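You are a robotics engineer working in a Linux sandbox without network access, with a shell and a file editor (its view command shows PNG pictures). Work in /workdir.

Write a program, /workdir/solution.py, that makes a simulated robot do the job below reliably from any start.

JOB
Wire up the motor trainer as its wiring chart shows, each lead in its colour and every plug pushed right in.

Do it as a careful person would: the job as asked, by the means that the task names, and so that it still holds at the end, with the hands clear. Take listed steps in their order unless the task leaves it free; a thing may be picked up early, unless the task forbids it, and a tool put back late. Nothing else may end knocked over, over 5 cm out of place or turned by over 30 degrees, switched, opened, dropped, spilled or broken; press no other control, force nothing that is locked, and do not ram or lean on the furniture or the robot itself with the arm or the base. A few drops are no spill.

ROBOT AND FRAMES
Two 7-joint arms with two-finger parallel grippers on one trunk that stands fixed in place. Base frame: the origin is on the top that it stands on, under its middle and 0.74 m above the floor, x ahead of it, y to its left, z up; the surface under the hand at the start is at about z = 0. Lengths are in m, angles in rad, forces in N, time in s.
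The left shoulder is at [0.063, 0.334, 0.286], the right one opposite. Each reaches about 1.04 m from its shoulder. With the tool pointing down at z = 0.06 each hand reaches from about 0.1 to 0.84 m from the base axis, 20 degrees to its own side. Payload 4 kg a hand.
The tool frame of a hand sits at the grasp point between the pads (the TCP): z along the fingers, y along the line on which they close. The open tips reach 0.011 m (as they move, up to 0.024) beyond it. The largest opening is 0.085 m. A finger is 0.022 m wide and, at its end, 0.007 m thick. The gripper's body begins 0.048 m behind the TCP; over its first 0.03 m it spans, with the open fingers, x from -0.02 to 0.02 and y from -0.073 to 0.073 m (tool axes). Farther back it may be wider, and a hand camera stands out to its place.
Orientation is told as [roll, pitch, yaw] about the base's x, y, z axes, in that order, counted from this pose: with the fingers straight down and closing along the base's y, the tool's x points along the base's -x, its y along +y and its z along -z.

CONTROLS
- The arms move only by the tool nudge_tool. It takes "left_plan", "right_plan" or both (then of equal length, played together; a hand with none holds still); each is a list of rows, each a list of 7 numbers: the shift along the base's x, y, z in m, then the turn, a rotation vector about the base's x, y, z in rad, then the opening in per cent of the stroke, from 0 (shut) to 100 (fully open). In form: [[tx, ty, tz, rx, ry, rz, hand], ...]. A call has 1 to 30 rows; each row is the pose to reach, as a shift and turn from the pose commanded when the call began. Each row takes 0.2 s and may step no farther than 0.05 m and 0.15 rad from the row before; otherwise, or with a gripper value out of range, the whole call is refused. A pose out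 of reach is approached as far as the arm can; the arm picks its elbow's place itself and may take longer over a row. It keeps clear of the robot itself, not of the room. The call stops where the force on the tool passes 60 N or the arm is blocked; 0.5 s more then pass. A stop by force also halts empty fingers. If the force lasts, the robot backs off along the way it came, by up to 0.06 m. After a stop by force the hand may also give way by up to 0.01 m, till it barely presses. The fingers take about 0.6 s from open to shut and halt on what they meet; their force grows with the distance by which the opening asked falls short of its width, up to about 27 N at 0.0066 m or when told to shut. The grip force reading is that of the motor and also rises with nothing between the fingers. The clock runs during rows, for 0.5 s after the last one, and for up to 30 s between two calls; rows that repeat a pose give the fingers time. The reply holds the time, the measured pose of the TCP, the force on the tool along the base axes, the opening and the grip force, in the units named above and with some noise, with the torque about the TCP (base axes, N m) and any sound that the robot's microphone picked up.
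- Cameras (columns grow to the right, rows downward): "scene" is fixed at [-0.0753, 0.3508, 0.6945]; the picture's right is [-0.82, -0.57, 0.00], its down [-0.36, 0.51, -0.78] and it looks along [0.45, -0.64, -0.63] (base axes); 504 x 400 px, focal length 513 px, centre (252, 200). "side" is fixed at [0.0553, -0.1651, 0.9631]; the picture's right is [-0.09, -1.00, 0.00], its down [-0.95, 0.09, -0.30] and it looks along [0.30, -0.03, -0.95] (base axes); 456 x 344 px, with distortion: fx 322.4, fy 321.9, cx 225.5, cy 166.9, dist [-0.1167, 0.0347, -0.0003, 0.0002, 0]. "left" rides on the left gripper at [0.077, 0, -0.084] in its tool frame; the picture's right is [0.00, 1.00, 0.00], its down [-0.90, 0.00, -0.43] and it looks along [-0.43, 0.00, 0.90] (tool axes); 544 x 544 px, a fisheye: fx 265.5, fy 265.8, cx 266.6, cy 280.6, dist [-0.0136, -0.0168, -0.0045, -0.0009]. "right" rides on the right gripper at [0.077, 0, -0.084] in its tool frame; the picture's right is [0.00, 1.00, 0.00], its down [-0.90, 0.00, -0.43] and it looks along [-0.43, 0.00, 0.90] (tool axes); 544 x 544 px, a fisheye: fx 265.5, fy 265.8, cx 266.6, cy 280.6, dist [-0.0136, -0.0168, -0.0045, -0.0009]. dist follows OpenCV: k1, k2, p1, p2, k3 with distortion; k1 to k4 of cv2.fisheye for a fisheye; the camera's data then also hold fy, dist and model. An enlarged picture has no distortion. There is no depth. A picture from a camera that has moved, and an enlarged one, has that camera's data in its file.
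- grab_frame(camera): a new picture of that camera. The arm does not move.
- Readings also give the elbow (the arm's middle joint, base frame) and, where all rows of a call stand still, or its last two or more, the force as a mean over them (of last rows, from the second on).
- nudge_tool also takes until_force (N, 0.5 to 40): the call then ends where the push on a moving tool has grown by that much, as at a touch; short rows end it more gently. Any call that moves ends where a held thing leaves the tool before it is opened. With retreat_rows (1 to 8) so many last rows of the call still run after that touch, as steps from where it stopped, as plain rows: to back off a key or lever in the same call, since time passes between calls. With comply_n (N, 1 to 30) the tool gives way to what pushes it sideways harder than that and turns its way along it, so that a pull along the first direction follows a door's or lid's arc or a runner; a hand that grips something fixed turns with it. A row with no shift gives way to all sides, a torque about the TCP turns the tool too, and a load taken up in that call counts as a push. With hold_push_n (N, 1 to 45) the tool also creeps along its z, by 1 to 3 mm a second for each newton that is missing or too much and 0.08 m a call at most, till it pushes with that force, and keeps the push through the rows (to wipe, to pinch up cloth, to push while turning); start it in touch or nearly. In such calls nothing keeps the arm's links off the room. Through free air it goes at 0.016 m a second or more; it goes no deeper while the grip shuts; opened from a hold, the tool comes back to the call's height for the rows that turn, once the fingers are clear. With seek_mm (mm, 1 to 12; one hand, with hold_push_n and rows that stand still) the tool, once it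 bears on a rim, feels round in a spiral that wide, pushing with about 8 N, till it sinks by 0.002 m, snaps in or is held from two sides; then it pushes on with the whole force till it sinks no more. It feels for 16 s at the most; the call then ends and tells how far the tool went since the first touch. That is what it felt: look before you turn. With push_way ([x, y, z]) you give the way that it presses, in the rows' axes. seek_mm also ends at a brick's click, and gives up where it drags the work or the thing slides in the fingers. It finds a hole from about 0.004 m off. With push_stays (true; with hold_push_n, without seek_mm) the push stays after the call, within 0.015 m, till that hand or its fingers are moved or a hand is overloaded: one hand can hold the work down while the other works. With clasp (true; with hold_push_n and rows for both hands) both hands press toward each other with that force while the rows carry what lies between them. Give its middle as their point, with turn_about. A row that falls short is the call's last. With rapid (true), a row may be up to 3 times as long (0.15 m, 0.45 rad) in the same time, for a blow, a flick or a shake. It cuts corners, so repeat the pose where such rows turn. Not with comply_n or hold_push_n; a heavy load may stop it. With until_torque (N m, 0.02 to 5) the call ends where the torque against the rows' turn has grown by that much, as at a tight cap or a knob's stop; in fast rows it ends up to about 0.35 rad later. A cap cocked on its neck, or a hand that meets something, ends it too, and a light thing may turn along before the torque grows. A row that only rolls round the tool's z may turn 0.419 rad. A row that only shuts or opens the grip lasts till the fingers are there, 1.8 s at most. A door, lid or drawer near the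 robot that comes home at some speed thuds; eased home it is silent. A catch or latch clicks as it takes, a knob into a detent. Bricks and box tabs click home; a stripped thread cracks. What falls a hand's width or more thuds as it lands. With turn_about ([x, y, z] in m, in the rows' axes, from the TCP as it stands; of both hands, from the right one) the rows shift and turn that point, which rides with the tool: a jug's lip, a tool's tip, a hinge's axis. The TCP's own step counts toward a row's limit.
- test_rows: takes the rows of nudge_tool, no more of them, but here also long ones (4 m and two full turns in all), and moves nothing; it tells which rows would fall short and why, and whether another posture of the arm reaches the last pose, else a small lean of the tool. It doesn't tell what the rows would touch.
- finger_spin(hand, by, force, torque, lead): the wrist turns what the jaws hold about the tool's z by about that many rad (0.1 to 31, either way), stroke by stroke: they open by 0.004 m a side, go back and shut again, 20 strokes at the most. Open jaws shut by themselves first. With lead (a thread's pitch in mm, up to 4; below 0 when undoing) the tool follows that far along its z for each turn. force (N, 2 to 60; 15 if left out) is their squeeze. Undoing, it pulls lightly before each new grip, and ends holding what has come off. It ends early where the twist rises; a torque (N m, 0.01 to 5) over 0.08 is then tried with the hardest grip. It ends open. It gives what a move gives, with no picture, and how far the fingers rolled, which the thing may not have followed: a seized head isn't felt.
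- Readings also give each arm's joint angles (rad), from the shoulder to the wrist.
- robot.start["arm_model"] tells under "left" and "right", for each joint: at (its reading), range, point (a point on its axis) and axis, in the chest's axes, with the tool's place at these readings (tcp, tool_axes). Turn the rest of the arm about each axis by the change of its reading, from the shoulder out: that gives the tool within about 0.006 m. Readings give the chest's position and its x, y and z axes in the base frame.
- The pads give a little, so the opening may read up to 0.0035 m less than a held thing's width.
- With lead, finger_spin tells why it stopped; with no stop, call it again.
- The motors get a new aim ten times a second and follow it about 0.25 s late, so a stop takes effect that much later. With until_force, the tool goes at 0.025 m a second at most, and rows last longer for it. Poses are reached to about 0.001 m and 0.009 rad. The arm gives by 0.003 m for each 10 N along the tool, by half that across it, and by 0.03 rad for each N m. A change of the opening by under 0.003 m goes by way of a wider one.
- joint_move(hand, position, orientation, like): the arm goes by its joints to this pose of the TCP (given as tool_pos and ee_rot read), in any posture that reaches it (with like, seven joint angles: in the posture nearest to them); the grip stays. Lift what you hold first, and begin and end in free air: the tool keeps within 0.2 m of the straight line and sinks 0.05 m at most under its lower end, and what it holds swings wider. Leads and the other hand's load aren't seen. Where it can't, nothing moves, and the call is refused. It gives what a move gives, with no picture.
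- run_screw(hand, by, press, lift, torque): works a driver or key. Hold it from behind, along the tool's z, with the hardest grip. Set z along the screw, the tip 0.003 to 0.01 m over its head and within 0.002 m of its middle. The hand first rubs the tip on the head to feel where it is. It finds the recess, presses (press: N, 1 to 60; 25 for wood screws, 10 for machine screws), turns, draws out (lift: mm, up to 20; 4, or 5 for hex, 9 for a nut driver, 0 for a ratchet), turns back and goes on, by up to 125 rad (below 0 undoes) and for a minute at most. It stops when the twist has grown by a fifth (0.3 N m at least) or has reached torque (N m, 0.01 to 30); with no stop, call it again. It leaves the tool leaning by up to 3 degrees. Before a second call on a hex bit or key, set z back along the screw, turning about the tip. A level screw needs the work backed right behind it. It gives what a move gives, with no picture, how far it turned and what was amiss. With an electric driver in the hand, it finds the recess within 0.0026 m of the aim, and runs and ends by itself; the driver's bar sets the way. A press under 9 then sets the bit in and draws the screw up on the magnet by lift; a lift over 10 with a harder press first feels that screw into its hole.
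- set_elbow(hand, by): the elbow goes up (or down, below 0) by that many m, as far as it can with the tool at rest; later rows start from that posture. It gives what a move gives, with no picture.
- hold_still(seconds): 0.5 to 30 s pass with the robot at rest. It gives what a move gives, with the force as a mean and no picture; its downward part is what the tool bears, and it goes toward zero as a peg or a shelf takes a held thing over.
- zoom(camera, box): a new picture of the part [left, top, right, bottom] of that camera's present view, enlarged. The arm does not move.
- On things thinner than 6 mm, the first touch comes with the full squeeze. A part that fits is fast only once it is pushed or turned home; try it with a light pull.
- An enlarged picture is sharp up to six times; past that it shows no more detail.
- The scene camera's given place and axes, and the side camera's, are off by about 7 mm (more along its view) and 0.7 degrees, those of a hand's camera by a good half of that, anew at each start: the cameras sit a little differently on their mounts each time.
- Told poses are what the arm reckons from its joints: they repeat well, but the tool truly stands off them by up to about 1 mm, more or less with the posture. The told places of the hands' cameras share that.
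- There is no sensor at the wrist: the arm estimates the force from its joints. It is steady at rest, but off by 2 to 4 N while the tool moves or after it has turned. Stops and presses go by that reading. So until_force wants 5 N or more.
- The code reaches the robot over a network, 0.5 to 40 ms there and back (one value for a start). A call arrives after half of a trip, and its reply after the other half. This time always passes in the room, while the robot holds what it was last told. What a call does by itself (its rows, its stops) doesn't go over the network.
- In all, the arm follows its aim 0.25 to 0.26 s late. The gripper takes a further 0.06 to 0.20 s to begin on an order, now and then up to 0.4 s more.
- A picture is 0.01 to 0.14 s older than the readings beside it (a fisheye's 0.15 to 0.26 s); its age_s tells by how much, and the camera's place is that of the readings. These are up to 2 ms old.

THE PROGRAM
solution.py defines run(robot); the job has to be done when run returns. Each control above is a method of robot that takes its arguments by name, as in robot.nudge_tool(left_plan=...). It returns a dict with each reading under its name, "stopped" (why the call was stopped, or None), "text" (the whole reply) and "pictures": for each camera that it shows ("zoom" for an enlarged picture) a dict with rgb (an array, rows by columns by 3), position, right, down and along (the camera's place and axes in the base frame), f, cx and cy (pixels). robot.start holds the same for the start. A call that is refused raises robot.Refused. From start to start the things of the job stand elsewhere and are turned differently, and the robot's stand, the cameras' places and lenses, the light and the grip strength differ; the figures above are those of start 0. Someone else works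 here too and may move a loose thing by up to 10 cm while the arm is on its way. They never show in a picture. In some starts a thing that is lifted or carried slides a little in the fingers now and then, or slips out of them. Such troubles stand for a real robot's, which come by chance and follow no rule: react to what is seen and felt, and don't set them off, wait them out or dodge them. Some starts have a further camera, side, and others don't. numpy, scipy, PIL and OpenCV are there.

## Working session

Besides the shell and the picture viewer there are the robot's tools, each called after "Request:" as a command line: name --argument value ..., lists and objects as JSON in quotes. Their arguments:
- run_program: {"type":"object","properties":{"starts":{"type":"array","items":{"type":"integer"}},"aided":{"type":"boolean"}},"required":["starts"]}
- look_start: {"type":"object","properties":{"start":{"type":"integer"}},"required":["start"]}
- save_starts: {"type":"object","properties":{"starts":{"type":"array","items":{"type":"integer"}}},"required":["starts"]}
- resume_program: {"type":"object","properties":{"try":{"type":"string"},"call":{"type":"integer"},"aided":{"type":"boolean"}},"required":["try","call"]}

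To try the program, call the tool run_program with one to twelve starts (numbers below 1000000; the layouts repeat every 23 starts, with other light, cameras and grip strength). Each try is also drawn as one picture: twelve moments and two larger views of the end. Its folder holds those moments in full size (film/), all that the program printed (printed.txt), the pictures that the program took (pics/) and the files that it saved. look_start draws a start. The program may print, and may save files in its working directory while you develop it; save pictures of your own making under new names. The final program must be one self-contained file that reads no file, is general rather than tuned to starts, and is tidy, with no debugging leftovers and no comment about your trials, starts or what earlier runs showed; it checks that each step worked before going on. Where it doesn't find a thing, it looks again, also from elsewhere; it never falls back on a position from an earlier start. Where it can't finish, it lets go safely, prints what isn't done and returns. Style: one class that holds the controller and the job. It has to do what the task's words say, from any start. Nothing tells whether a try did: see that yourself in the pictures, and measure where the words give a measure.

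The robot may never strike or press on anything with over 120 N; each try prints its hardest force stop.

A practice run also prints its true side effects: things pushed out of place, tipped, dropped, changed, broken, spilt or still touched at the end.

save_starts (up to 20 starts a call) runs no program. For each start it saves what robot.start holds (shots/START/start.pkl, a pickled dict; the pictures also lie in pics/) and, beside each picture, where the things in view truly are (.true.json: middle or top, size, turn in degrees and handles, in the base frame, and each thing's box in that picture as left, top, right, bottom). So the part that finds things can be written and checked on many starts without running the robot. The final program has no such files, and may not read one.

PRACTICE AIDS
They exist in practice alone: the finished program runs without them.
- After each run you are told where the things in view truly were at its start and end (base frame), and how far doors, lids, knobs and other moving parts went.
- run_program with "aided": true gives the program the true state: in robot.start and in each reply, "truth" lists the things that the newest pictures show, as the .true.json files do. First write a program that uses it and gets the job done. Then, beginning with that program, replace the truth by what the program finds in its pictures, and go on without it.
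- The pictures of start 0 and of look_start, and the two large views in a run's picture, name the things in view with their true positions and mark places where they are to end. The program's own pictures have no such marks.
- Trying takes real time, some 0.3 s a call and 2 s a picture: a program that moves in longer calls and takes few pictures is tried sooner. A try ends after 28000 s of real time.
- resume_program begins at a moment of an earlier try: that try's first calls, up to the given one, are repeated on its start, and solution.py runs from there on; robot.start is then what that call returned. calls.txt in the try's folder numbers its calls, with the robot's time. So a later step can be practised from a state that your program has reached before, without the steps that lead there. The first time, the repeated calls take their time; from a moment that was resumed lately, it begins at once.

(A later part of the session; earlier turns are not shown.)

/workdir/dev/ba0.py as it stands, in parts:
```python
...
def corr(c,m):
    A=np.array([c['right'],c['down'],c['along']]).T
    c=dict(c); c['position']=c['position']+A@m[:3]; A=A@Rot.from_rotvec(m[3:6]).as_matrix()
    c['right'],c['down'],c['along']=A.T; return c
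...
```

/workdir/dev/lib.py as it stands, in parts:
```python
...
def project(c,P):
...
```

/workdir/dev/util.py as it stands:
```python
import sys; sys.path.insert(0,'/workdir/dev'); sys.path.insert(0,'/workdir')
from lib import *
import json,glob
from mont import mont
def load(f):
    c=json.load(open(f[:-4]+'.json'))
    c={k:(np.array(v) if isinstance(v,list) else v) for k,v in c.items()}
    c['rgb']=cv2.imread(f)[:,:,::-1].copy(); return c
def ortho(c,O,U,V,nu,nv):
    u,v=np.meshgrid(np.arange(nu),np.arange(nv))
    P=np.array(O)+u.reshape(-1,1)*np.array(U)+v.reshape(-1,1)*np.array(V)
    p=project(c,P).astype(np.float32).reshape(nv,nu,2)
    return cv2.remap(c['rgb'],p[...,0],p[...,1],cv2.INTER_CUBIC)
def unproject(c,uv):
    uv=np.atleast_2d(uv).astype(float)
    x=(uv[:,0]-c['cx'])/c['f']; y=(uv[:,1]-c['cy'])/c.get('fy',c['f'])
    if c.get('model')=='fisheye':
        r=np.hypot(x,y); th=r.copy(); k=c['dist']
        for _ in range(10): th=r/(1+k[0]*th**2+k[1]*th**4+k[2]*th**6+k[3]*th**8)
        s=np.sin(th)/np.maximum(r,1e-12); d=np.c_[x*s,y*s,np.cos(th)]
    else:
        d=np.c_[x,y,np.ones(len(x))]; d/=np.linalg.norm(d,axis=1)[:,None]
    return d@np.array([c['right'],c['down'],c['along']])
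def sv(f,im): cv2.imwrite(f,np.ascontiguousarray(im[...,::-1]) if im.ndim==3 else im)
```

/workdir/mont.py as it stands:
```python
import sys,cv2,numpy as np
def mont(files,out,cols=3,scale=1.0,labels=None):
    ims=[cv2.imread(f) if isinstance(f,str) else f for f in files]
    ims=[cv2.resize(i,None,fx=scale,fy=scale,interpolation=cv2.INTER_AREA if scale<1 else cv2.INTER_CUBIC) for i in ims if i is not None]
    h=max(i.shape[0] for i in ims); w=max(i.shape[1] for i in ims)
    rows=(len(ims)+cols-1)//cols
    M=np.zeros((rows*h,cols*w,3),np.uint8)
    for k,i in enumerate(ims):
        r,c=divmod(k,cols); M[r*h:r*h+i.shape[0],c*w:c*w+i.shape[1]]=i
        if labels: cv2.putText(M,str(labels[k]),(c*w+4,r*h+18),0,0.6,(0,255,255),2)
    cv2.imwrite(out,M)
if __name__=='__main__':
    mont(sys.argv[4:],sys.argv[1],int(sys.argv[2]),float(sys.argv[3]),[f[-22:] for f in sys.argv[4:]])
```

```bash
cd /workdir; cat > dev/kin.py <<'E'
from util import *
class Kin:
    def __init__(s,m,chest):
        s.at=np.array(m['at']); s.pt=np.array(m['point'])+chest; s.ax=np.array(m['axis']); s.ax/=np.linalg.norm(s.ax,axis=1)[:,None]
        s.tcp=np.array(m['tcp'])+chest; s.R=np.array(m['tool_axes']).T; s.rng=np.array(m['range'])
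    def fk(s,q):
        R=np.eye(3); t=np.zeros(3); P=[];A=[]
        for i in range(7):
            P.append(R@s.pt[i]+t); A.append(R@s.ax[i])
            r=cv2.Rodrigues(s.ax[i]*(q[i]-s.at[i]))[0]
            t=t+R@(s.pt[i]-r@s.pt[i]); R=R@r
        return R@s.tcp+t,R@s.R,np.array(P),np.array(A)
    def step(s,q,p,R,W=np.ones(7)):
        for _ in range(8):
            p0,R0,P,A=s.fk(q); e=np.r_[p-p0,cv2.Rodrigues(R@R0.T)[0].ravel()]
            J=np.r_[np.cross(A,p0-P).T,A.T]*W
            q=q+W*(J.T@np.linalg.solve(J@J.T+1e-5*np.eye(6),e))
        return q
if __name__=='__main__':
  for run,st in (('006_start0',0),('006_start4',4)):
    S=pickle.load(open(f'shots/{st}/start.pkl','rb')); K=Kin(S['arm_model']['left'],np.array(S['chest position']))
    L=[S]+[l for t,r,l in pickle.load(open(f'runs/{run}/log.pkl','rb')) if t=='full']
    for a,b in zip(L,L[1:]):
        q=np.array(a['left_joint angles']); p0,R0,_,_=K.fk(q); p1,R1,_,_=K.fk(np.array(b['left_joint angles']))
        w=Rot.from_matrix(R1@R0.T).as_rotvec()
        for k in range(1,11): q=K.step(q,p0+(p1-p0)*k/10,Rot.from_rotvec(w*k/10).as_matrix()@R0)
        print(np.round(q,2),np.round(b['left_joint angles'],2),np.round((p1-b['left_tool_pos'])*1000,1))
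  for st in range(23):
    S=pickle.load(open(f'shots/{st}/start.pkl','rb')); print(st,S['left_joint angles'],S['right_joint angles'],S['right_elbow'], [round(float(np.linalg.norm(S['pictures'][h]['position']-S[h+'_tool_pos'])),3) for h in ('left','right')], np.round(S['pictures']['left']['position']-S['left_tool_pos'],3),np.round(S['pictures']['left']['along'],2),S['pictures']['left']['f'],S['pictures']['left']['rgb'].shape)
E
python3 dev/kin.py
```

```text
[1.23 0.58 0.07 1.46 0.29 1.01 1.82] [1.24 0.58 0.09 1.46 0.27 1.01 1.84] [-0.2  0.2 -0.2]
[1.23 0.72 0.17 1.53 0.37 0.75 1.77] [1.23 0.72 0.15 1.53 0.39 0.75 1.75] [ 0.9  0.5 -0.1]
[0.98 0.56 0.09 1.86 0.36 0.56 1.94] [0.99 0.56 0.09 1.86 0.35 0.56 1.95] [ 0.1  0.7 -0.3]
[1.14 0.97 0.05 0.99 0.26 1.07 1.92] [1.14 0.97 0.06 0.99 0.25 1.06 1.92] [ 0.3  0.6 -0.1]
[ 0.72  0.67 -0.16  1.6   0.2   0.8   2.47] [ 0.71  0.67 -0.17  1.6   0.21  0.8   2.46] [ 0.2 -0.9  0.2]
[ 1.04  0.94  0.13  1.02 -0.    1.2   1.48] [1.04 0.94 0.12 1.02 0.   1.2  1.48] [-0.7  0.4 -0.3]
[ 0.74  0.89 -0.14  1.05  0.03  1.27  2.3 ] [ 0.74  0.89 -0.13  1.05  0.02  1.27  2.31] [-0.6  0.  -0.4]
[1.15 1.03 0.09 0.83 0.28 1.55 1.97] [1.14 1.03 0.08 0.83 0.28 1.56 1.96] [-0.8 -0.7 -0.8]
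[ 0.6   0.57 -0.29  1.87  0.08  0.3   2.3 ] [ 0.56  0.57 -0.34  1.87  0.18  0.3   2.21] [ 0.3 -0.7  0.8]
[ 0.75  0.38 -0.26  1.47  0.1   1.3   2.12] [ 0.74  0.38 -0.28  1.47  0.11  1.3   2.12] [-0.6 -0.  -0.3]
[ 0.74  0.38 -0.28  1.47  0.11  1.3   2.11] [ 0.74  0.38 -0.28  1.47  0.11  1.3   2.11] [-0.3  0.2 -0.1]
[ 0.74  0.38 -0.28  1.47  0.11  1.3   2.11] [ 0.74  0.38 -0.28  1.48  0.11  1.3   2.11] [-0.4 -0.1  0.3]
[ 0.74  0.38 -0.28  1.48  0.11  1.3   2.11] [ 0.74  0.38 -0.28  1.48  0.11  1.3   2.11] [-0.4 -0.1  0.3]
[ 0.65  0.55 -0.26  1.86  0.3   0.68  2.35] [ 0.65  0.55 -0.25  1.86  0.3   0.68  2.35] [-0.4 -0.1 -0.1]
[1.04 0.77 0.05 1.37 0.08 1.02 1.39] [1.04 0.77 0.04 1.37 0.08 1.02 1.39] [-0.7  0.1 -0.4]
[ 0.67  0.74 -0.24  1.4   0.1   1.09  2.24] [ 0.66  0.74 -0.26  1.4   0.11  1.09  2.23] [ 0.2 -0.6  0. ]
[ 1.13  0.86 -0.05  1.22  0.37  1.39  1.81] [ 0.9   0.93 -0.54  1.2   0.7   1.52  1.59] [-0.4  0.4 -0.7]
[ 0.31  0.53 -0.68  2.1   0.87  0.27  1.52] [ 0.31  0.52 -0.67  2.1   0.87  0.26  1.52] [-0.6  0.3 -0.3]
0 [0.661, 0.457, 0.03, 1.063, -0.012, 1.621, 2.505] [-0.037, 0.009, 0.194, 1.731, -0.002, 1.4, -2.911] [0.0651, -0.3359, 0.7069] [0.115, 0.114] [-0.078  0.     0.085] [ 0.43  0.   -0.9 ] 265.5 (544, 544, 3)
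1 [0.583, 0.447, -0.084, 1.025, 0.035, 1.672, 2.489] [-1.895, -0.658, -1.061, 1.642, -0.583, 1.813, -2.36] [0.1349, -0.0789, 0.6151] [0.115, 0.114] [-0.077  0.001  0.085] [ 0.43 -0.   -0.9 ] 265.5 (544, 544, 3)
2 [0.565, 0.738, -0.147, 0.73, 0.099, 1.679, 2.477] [-1.658, -0.445, -1.025, 1.995, -0.382, 1.403, -2.393] [0.068, -0.144, 0.663] [0.115, 0.114] [-0.077 -0.001  0.085] [ 0.43  0.   -0.9 ] 265.5 (544, 544, 3)
3 [0.812, 0.646, 0.017, 0.869, -0.01, 1.625, 2.342] [-1.695, -0.501, -0.888, 1.906, -0.384, 1.567, -2.269] [0.0781, -0.124, 0.652] [0.115, 0.114] [-0.077 -0.     0.085] [ 0.43 -0.   -0.9 ] 265.5 (544, 544, 3)
4 [0.593, 0.534, -0.211, 0.894, 0.108, 1.724, 2.381] [-2.26, -0.724, -1.211, 1.529, -0.698, 1.838, -2.204] [0.2329, -0.1051, 0.597] [0.114, 0.115] [-0.076 -0.     0.085] [ 0.43  0.   -0.9 ] 265.5 (544, 544, 3)
5 [0.424, 0.414, -0.284, 1.093, 0.112, 1.649, 2.466] [-2.302, -0.789, -1.133, 1.609, -0.731, 1.848, -2.063] [0.256, -0.0992, 0.578] [0.115, 0.114] [-0.078 -0.001  0.085] [ 0.43  0.   -0.9 ] 265.5 (544, 544, 3)
6 [0.415, 0.679, -0.314, 0.981, 0.197, 1.508, 2.464] [-1.836, -0.62, -1.204, 1.831, -0.574, 1.56, -2.429] [0.1159, -0.087, 0.6251] [0.115, 0.114] [-0.077 -0.     0.085] [ 0.43  0.   -0.9 ] 265.5 (544, 544, 3)
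7 [0.726, 0.527, 0.051, 0.92, -0.026, 1.695, 2.459] [-2.379, -0.819, -1.045, 1.738, -0.71, 1.82, -1.84] [0.2789, -0.1091, 0.5689] [0.115, 0.114] [-0.078  0.001  0.085] [ 0.43 -0.   -0.9 ] 265.5 (544, 544, 3)
8 [0.562, 0.747, -0.175, 0.714, 0.12, 1.688, 2.464] [-1.719, -0.503, -0.974, 1.782, -0.408, 1.651, -2.37] [0.0821, -0.1239, 0.6519] [0.114, 0.115] [-0.076 -0.     0.085] [ 0.43  0.   -0.9 ] 265.5 (544, 544, 3)
9 [0.613, 0.543, -0.197, 0.901, 0.103, 1.705, 2.372] [-1.868, -0.656, -1.11, 1.885, -0.579, 1.581, -2.292] [0.128, -0.078, 0.616] [0.116, 0.114] [-0.081 -0.001  0.083] [ 0.43 -0.   -0.9 ] 265.5 (544, 544, 3)
10 [0.812, 0.651, 0.072, 0.67, -0.044, 1.82, 2.375] [-1.452, -0.387, -0.794, 2.011, -0.272, 1.414, -2.402] [0.0332, -0.169, 0.6741] [0.115, 0.114] [-0.077 -0.001  0.085] [ 0.43  0.   -0.9 ] 265.5 (544, 544, 3)
11 [0.487, 0.705, -0.241, 0.904, 0.155, 1.548, 2.464] [-1.676, -0.476, -0.939, 1.991, -0.384, 1.456, -2.302] [0.0727, -0.132, 0.657] [0.114, 0.114] [-0.077 -0.001  0.085] [ 0.43  0.   -0.9 ] 265.5 (544, 544, 3)
12 [0.52, 0.41, -0.129, 1.084, 0.052, 1.651, 2.508] [-1.862, -0.653, -1.077, 1.89, -0.562, 1.593, -2.271] [0.1271, -0.0791, 0.6168] [0.114, 0.114] [-0.076 -0.     0.085] [ 0.43  0.   -0.9 ] 265.5 (544, 544, 3)
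13 [0.52, 0.695, -0.166, 0.792, 0.106, 1.658, 2.503] [-2.238, -0.749, -1.272, 1.648, -0.717, 1.714, -2.199] [0.232, -0.0949, 0.59] [0.115, 0.114] [-0.077 -0.001  0.085] [ 0.43 -0.   -0.9 ] 265.5 (544, 544, 3)
14 [0.391, 0.431, -0.363, 1.087, 0.15, 1.646, 2.429] [-1.876, -0.62, -0.949, 1.707, -0.506, 1.798, -2.238] [0.1269, -0.0907, 0.6249] [0.115, 0.114] [-0.078 -0.     0.085] [ 0.43  0.   -0.9 ] 265.5 (544, 544, 3)
15 [0.442, 0.682, -0.283, 0.956, 0.175, 1.524, 2.468] [-1.719, -0.494, -1.033, 1.772, -0.421, 1.634, -2.429] [0.0821, -0.127, 0.654] [0.115, 0.114] [-0.077  0.     0.085] [ 0.43  0.   -0.9 ] 265.5 (544, 544, 3)
16 [0.654, 0.45, 0.028, 1.066, -0.012, 1.625, 2.512] [-1.894, -0.686, -1.112, 1.662, -0.618, 1.78, -2.396] [0.1379, -0.0699, 0.608] [0.115, 0.115] [-0.077  0.001  0.085] [ 0.43 -0.   -0.9 ] 265.5 (544, 544, 3)
17 [0.257, 0.632, -0.515, 1.0, 0.295, 1.571, 2.454] [-1.826, -0.602, -1.08, 1.885, -0.522, 1.569, -2.306] [0.113, -0.093, 0.6289] [0.115, 0.115] [-0.077 -0.001  0.085] [ 0.43  0.   -0.9 ] 265.5 (544, 544, 3)
18 [0.545, 0.48, -0.206, 0.977, 0.094, 1.689, 2.424] [0.754, 0.302, 1.143, 1.487, -0.274, 1.527, -2.758] [0.1622, -0.247, 0.6859] [0.115, 0.114] [-0.077 -0.     0.085] [ 0.43 -0.   -0.9 ] 265.5 (544, 544, 3)
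19 [0.511, 0.48, -0.262, 1.033, 0.12, 1.642, 2.407] [-0.33, -0.017, -0.051, 1.686, -0.002, 1.473, -2.862] [0.0511, -0.333, 0.7069] [0.113, 0.114] [-0.076 -0.001  0.083] [ 0.43  0.   -0.9 ] 265.5 (544, 544, 3)
20 [0.613, 0.531, -0.175, 0.897, 0.091, 1.719, 2.393] [-2.363, -0.827, -1.08, 1.77, -0.726, 1.778, -1.862] [0.277, -0.103, 0.5671] [0.114, 0.115] [-0.077 -0.     0.085] [ 0.43 -0.   -0.9 ] 265.5 (544, 544, 3)
21 [0.766, 0.567, 0.087, 0.834, -0.049, 1.742, 2.438] [-1.45, -0.391, -0.782, 1.909, -0.272, 1.518, -2.419] [0.0331, -0.167, 0.6731] [0.114, 0.114] [-0.076 -0.001  0.085] [ 0.43  0.   -0.9 ] 265.5 (544, 544, 3)
22 [0.623, 0.546, -0.18, 0.867, 0.094, 1.733, 2.381] [-1.745, -0.518, -1.056, 1.899, -0.447, 1.524, -2.365] [0.0891, -0.1182, 0.648] [0.114, 0.114] [-0.076 -0.001  0.085] [ 0.43 -0.   -0.9 ] 265.5 (544, 544, 3)
```

```bash
cd /workdir; cat > dev/geo.py <<'E'
from util import *
from ba0 import corr
m=np.array([0.48,-2.17,-1.7,0.06,1.31,0.93])/1000
fs=sorted(glob.glob('runs/006_start0/pics/*_left.png'))
def grid(im,s):
    im=np.clip(im*1.5,0,255).astype(np.uint8)
    for k in range(0,im.shape[1],s): cv2.line(im,(k,0),(k,20 if k%(5*s)==0 else 8),(255,0,0),1)
    for k in range(0,im.shape[0],s): cv2.line(im,(0,k),(20 if k%(5*s)==0 else 8,k),(255,0,0),1)
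    return im
c=corr(load(fs[2]),m)
a=grid(ortho(c,[0.4455,-0.145+0.25,0.1],[0,-1/3000,0],[0,0,-1/3000],1500,330),30)
c=corr(load('shots/0/pics/000_left.png'),m)
b=grid(ortho(c,[0.4455+0.12,-0.145+0.25,0.06],[0,-1/3000,0],[-1/3000,0,0],1500,420),30)
c=corr(load(fs[7]),m)
b2=grid(ortho(c,[0.4455+0.12,-0.145+0.25,0.06],[0,-1/3000,0],[-1/3000,0,0],1500,420),30)
sv('v/a.png',np.vstack([a,b,b2]))
E
python3 dev/geo.py
```

```text
(no output)
```

View /workdir/v/a.png

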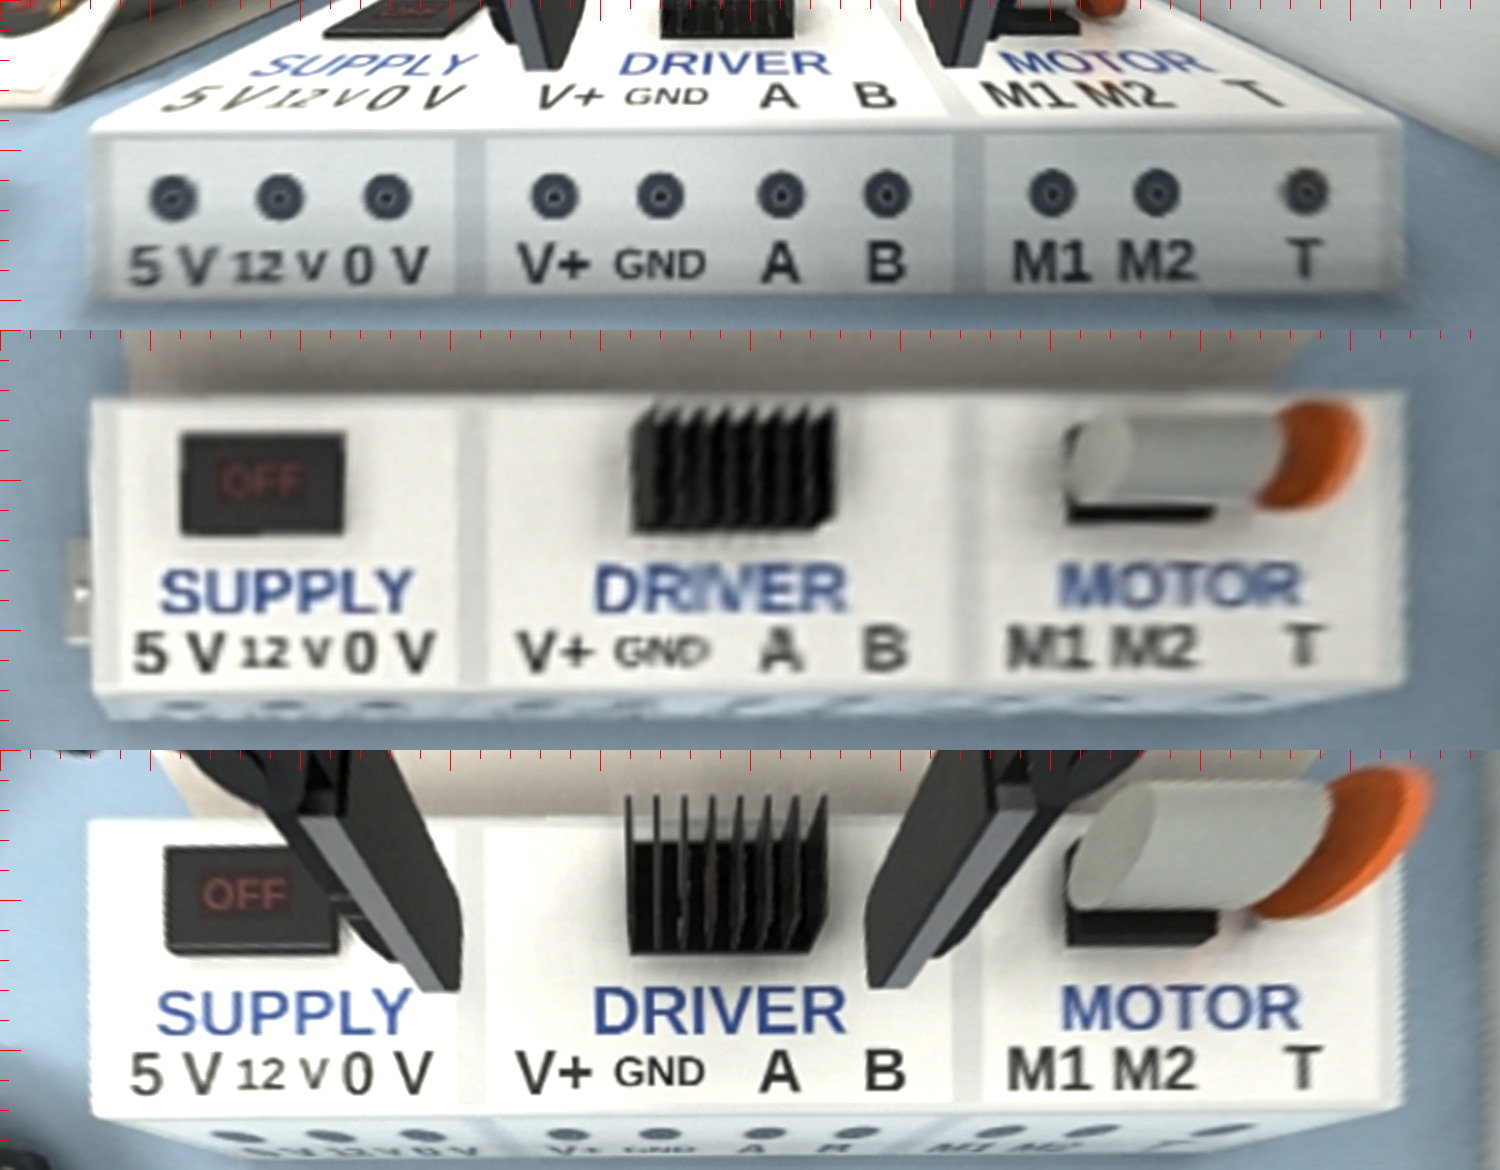

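Request:
save_starts --starts '[101,2345,40007,123456,777777,999998,512,31415,65000,250003,880011,9001]'

```text
shots/101: start.pkl, pics/000_scene.true.json, pics/000_right.true.json, pics/000_left.true.json, pics/000_side.true.json
shots/2345: start.pkl, pics/000_scene.true.json, pics/000_right.true.json, pics/000_left.true.json, pics/000_side.true.json
shots/40007: start.pkl, pics/000_scene.true.json, pics/000_right.true.json, pics/000_left.true.json, pics/000_side.true.json
shots/123456: start.pkl, pics/000_scene.true.json, pics/000_right.true.json, pics/000_left.true.json, pics/000_side.true.json
shots/777777: start.pkl, pics/000_scene.true.json, pics/000_right.true.json, pics/000_left.true.json, pics/000_side.true.json
shots/999998: start.pkl, pics/000_scene.true.json, pics/000_right.true.json, pics/000_left.true.json, pics/000_side.true.json
shots/512: start.pkl, pics/000_scene.true.json, pics/000_right.true.json, pics/000_left.true.json, pics/000_side.true.json
shots/31415: start.pkl, pics/000_scene.true.json, pics/000_right.true.json, pics/000_left.true.json, pics/000_side.true.json
shots/65000: start.pkl, pics/000_scene.true.json, pics/000_right.true.json, pics/000_left.true.json, pics/000_side.true.json
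shots/250003: start.pkl, pics/000_scene.true.json, pics/000_right.true.json, pics/000_left.true.json, pics/000_side.true.json
shots/880011: start.pkl, pics/000_scene.true.json, pics/000_right.true.json, pics/000_left.true.json, pics/000_side.true.json
shots/9001: start.pkl, pics/000_scene.true.json, pics/000_right.true.json, pics/000_left.true.json, pics/000_side.true.json
```

```bash
cd /workdir; cat > dev/col.py <<'E'
from util import *
import os
sts=sorted(int(s) for s in os.listdir('shots'))
def truth(st):
    T={}
    for c in ['scene','side','left','right']:
        try: d=json.load(open(f'shots/{st}/pics/000_{c}.true.json'))
        except: continue
        for t in d['things']: T[(t['name'],tuple(t['centre']))]=t
    return list(T.values())
if __name__=='__main__':
  ims=[]
  for st in sts[11:]:
    S=pickle.load(open(f'shots/{st}/start.pkl','rb')); T=truth(st); ch=[t for t in T if 'chart' in t['name']][0]
    c=S['pictures']['left']; a=np.radians(ch['yaw']+90); n=np.array([np.cos(a),np.sin(a),0]); l=np.array([-n[1],n[0],0])
    top=np.array([*ch['centre'][:2],0.265])+n*0.04; bot=np.array([*ch['centre'][:2],0])-n*0.0915
    up=(top-bot)/np.linalg.norm(top-bot)
    im=ortho(c,top+l*0.23+up*0.02,-l*0.001,-up*0.001,460,300); ims.append(im[...,::-1])
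    if st>22: print(st,st%23,ch['centre'],sorted(t['centre'] for t in T if 'black plug' in t['name']),list(S['pictures']),S['right_joint angles'])
  mont(ims,'v/a.png',4,1,sts[11:])
E
python3 dev/col.py
```

```text
101 9 [0.597, -0.095, 0.133] [[0.249, 0.062, 0.006], [0.25, 0.008, 0.006]] ['scene', 'right', 'left', 'side'] [-1.829, -0.604, -1.087, 1.92, -0.524, 1.534, -2.295]
512 6 [0.647, -0.095, 0.133] [[0.366, 0.023, 0.006], [0.384, 0.074, 0.006]] ['scene', 'right', 'left', 'side'] [-1.902, -0.691, -1.117, 1.627, -0.632, 1.81, -2.417]
2345 22 [0.55, -0.075, 0.133] [[0.256, 0.018, 0.006], [0.261, 0.072, 0.006]] ['scene', 'right', 'left', 'side'] [-1.667, -0.463, -0.983, 1.988, -0.384, 1.435, -2.351]
9001 8 [0.54, -0.096, 0.133] [[0.265, 0.105, 0.006], [0.293, 0.152, 0.006]] ['scene', 'right', 'left', 'side'] [-1.676, -0.476, -0.972, 1.946, -0.391, 1.487, -2.346]
31415 20 [0.597, -0.145, 0.133] [[0.24, 0.033, 0.006], [0.248, -0.021, 0.006]] ['scene', 'right', 'left', 'side'] [-2.354, -0.834, -1.077, 1.726, -0.738, 1.817, -1.897]
40007 10 [0.594, -0.199, 0.133] [[0.315, -0.056, 0.006], [0.334, -0.005, 0.006]] ['scene', 'right', 'left', 'side'] [-0.73, -0.075, -0.209, 1.955, -0.017, 1.26, -2.615]
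65000 2 [0.54, -0.02, 0.133] [[0.231, 0.08, 0.006], [0.237, 0.026, 0.006]] ['scene', 'right', 'left', 'side'] [-1.449, -0.391, -0.759, 2.007, -0.267, 1.431, -2.375]
123456 15 [0.604, -0.107, 0.133] [[0.29, 0.058, 0.006], [0.303, 0.111, 0.006]] ['scene', 'right', 'left', 'side'] [-1.723, -0.51, -0.979, 1.852, -0.417, 1.592, -2.342]
250003 16 [0.597, -0.095, 0.133] [[0.292, 0.088, 0.006], [0.311, 0.138, 0.006]] ['scene', 'right', 'left', 'side'] [0.826, 0.396, 1.278, 1.646, -0.382, 1.388, -2.639]
777777 9 [0.597, -0.095, 0.133] [[0.249, 0.062, 0.006], [0.25, 0.008, 0.006]] ['scene', 'right', 'left', 'side'] [-1.777, -0.536, -1.077, 1.974, -0.471, 1.457, -2.32]
880011 8 [0.54, -0.096, 0.133] [[0.265, 0.105, 0.006], [0.293, 0.152, 0.006]] ['scene', 'right', 'left', 'side'] [-1.719, -0.503, -1.011, 1.826, -0.419, 1.597, -2.382]
999998 4 [0.594, -0.093, 0.133] [[0.283, 0.083, 0.006], [0.298, 0.031, 0.006]] ['scene', 'right', 'left', 'side'] [-1.782, -0.552, -1.065, 1.871, -0.482, 1.562, -2.349]
```

View /workdir/v/a.png

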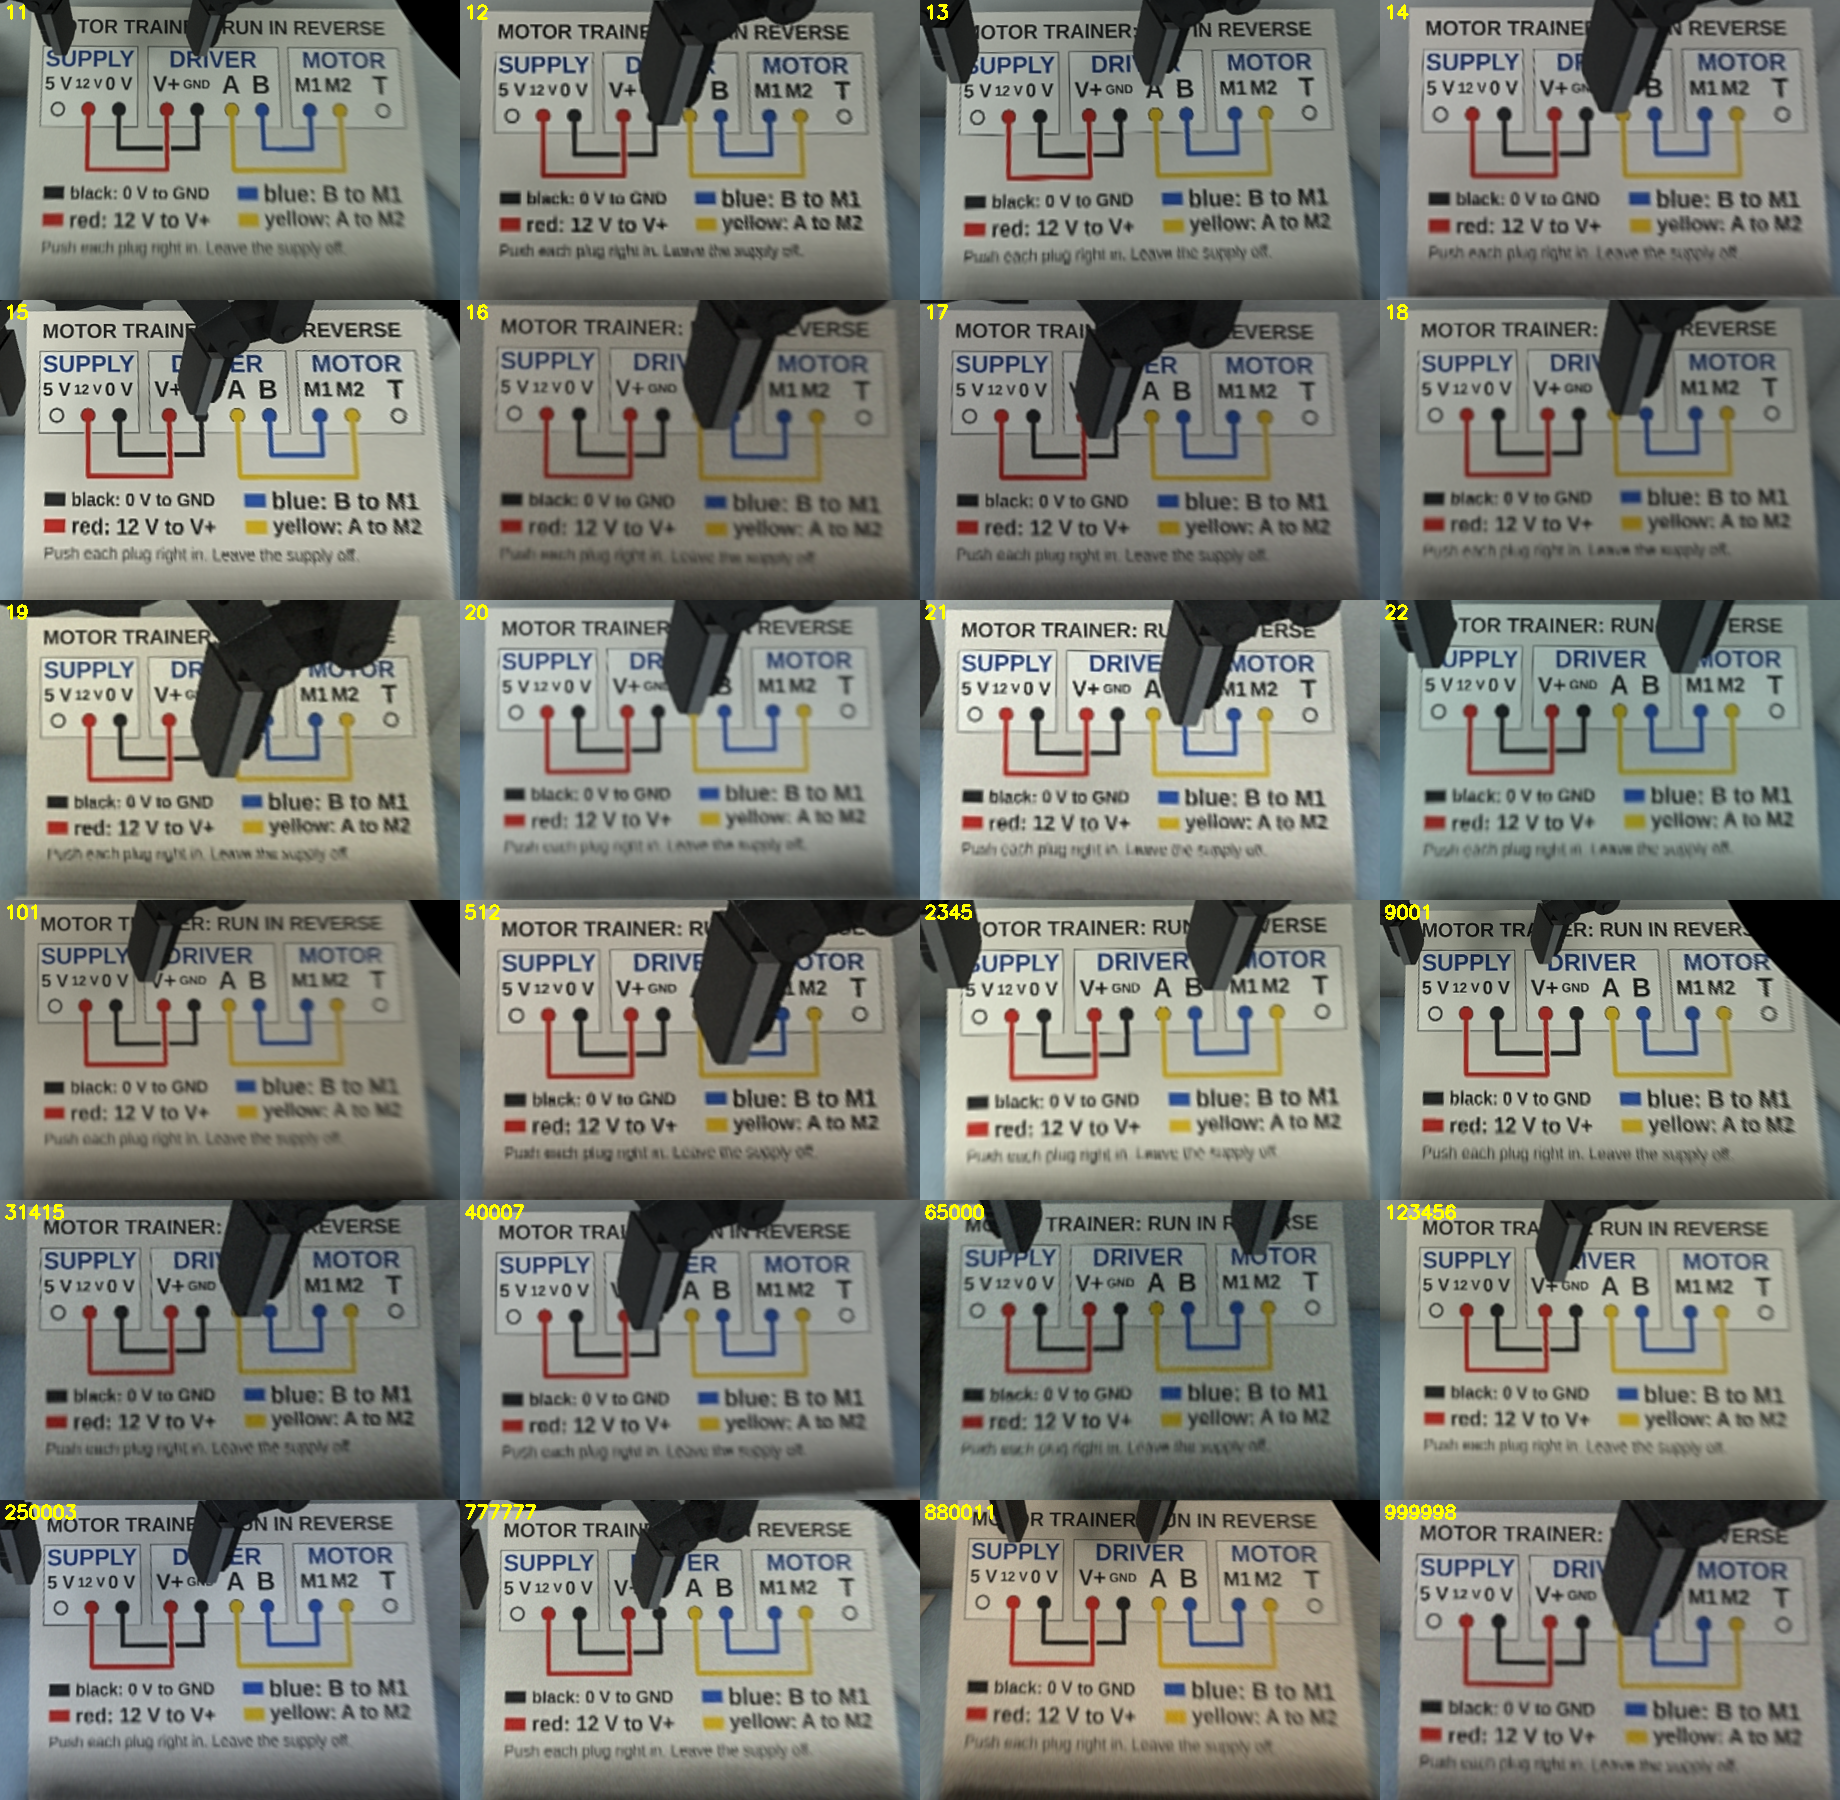

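```bash
cd /workdir; cat > dev/col2.py <<'E'
from col import *
rows=[]; ims=[]
for st in sts:
    S=pickle.load(open(f'shots/{st}/start.pkl','rb')); T=truth(st); ch=[t for t in T if 'chart' in t['name']][0]
    for h in ('left','right'):
        c=S['pictures'][h]
        O=np.array([0.40,0.15,0.006]); im=ortho(c,O,[0,-.001,0],[-.001,0,0],560,260).astype(np.float32)
        ok=im.max(2)>8
        tab=np.median(im[60:][ok[60:]],0)
        L=np.log(im+4)-np.log(tab+4)
        Ls=cv2.blur(L,(5,5))
        for t in T:
            if 'plug' not in t['name']: continue
            p=project(c,t['centre'])[0]
            if np.hypot(*(p-272))>250: continue
            u=int((O[1]-t['centre'][1])*1000); v=int((O[0]-t['centre'][0])*1000)
            if u<10 or u>550 or v<10: continue
            w=Ls[v-8:v+9,u-8:u+9].reshape(-1,3); k=np.argmax(np.linalg.norm(w,axis=1))
            rows.append((t['name'].split()[0],st,h,w[k],tab))
for col in ('black','red','blue','yellow'):
    A=np.array([r[3] for r in rows if r[0]==col]); F=np.c_[A,A.mean(1),A[:,0]-A[:,1],A[:,2]-A[:,1],A[:,2]-A[:,0]]
    print(col,len(A)); print(np.round(np.percentile(F,[0,3,50,97,100],axis=0),2))
A=np.array([r[4] for r in rows]); print(np.percentile(np.c_[A,np.log(A[:,0]/A[:,1]),np.log(A[:,2]/A[:,1]),np.log(A[:,2]/A[:,0])],[0,5,50,95,100],axis=0).round(2))
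E
python3 dev/col2.py
```

```text
black 130
[[-2.6  -2.34 -2.23 -2.39 -0.44 -0.13 -0.21]
 [-2.36 -2.11 -2.04 -2.16 -0.26 -0.1  -0.2 ]
 [-1.19 -1.26 -1.33 -1.25  0.04 -0.04 -0.08]
 [-0.86 -0.91 -0.96 -0.9   0.11  0.1   0.34]
 [-0.79 -0.86 -0.86 -0.85  0.15  0.12  0.57]]
red 140
[[-0.84 -2.01 -2.01 -1.59  0.95 -0.22 -1.55]
 [-0.72 -1.94 -2.   -1.56  0.99 -0.19 -1.5 ]
 [ 0.01 -1.13 -1.32 -0.8   1.18 -0.13 -1.29]
 [ 0.29 -0.83 -0.96 -0.51  1.33 -0.   -1.08]
 [ 0.32 -0.73 -0.84 -0.42  1.4   0.03 -0.97]]
blue 134
[[-1.94 -1.45 -0.96 -1.4  -0.57  0.36  0.57]
 [-1.86 -1.4  -0.88 -1.38 -0.48  0.39  0.64]
 [-1.25 -0.95 -0.48 -0.89 -0.31  0.47  0.78]
 [-0.87 -0.61 -0.13 -0.53 -0.23  0.54  0.99]
 [-0.74 -0.52 -0.07 -0.44 -0.19  0.57  1.13]]
yellow 119
[[-0.43 -0.65 -1.71 -0.88  0.22 -1.59 -1.94]
 [-0.27 -0.53 -1.66 -0.78  0.25 -1.53 -1.85]
 [ 0.25 -0.08 -1.45 -0.44  0.31 -1.25 -1.56]
 [ 0.4   0.07 -1.14 -0.23  0.35 -0.89 -1.18]
 [ 0.41  0.1  -0.88 -0.12  0.36 -0.64 -0.86]]
[[ 7.50e+01  8.70e+01  9.60e+01 -2.60e-01 -5.00e-02 -3.00e-02]
 [ 8.70e+01  9.80e+01  1.05e+02 -2.20e-01  1.00e-02  1.10e-01]
 [ 1.07e+02  1.24e+02  1.37e+02 -1.50e-01  8.00e-02  2.30e-01]
 [ 1.47e+02  1.63e+02  1.73e+02 -9.00e-02  1.50e-01  3.50e-01]
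 [ 1.57e+02  1.77e+02  1.85e+02 -2.00e-02  1.60e-01  3.80e-01]]
```

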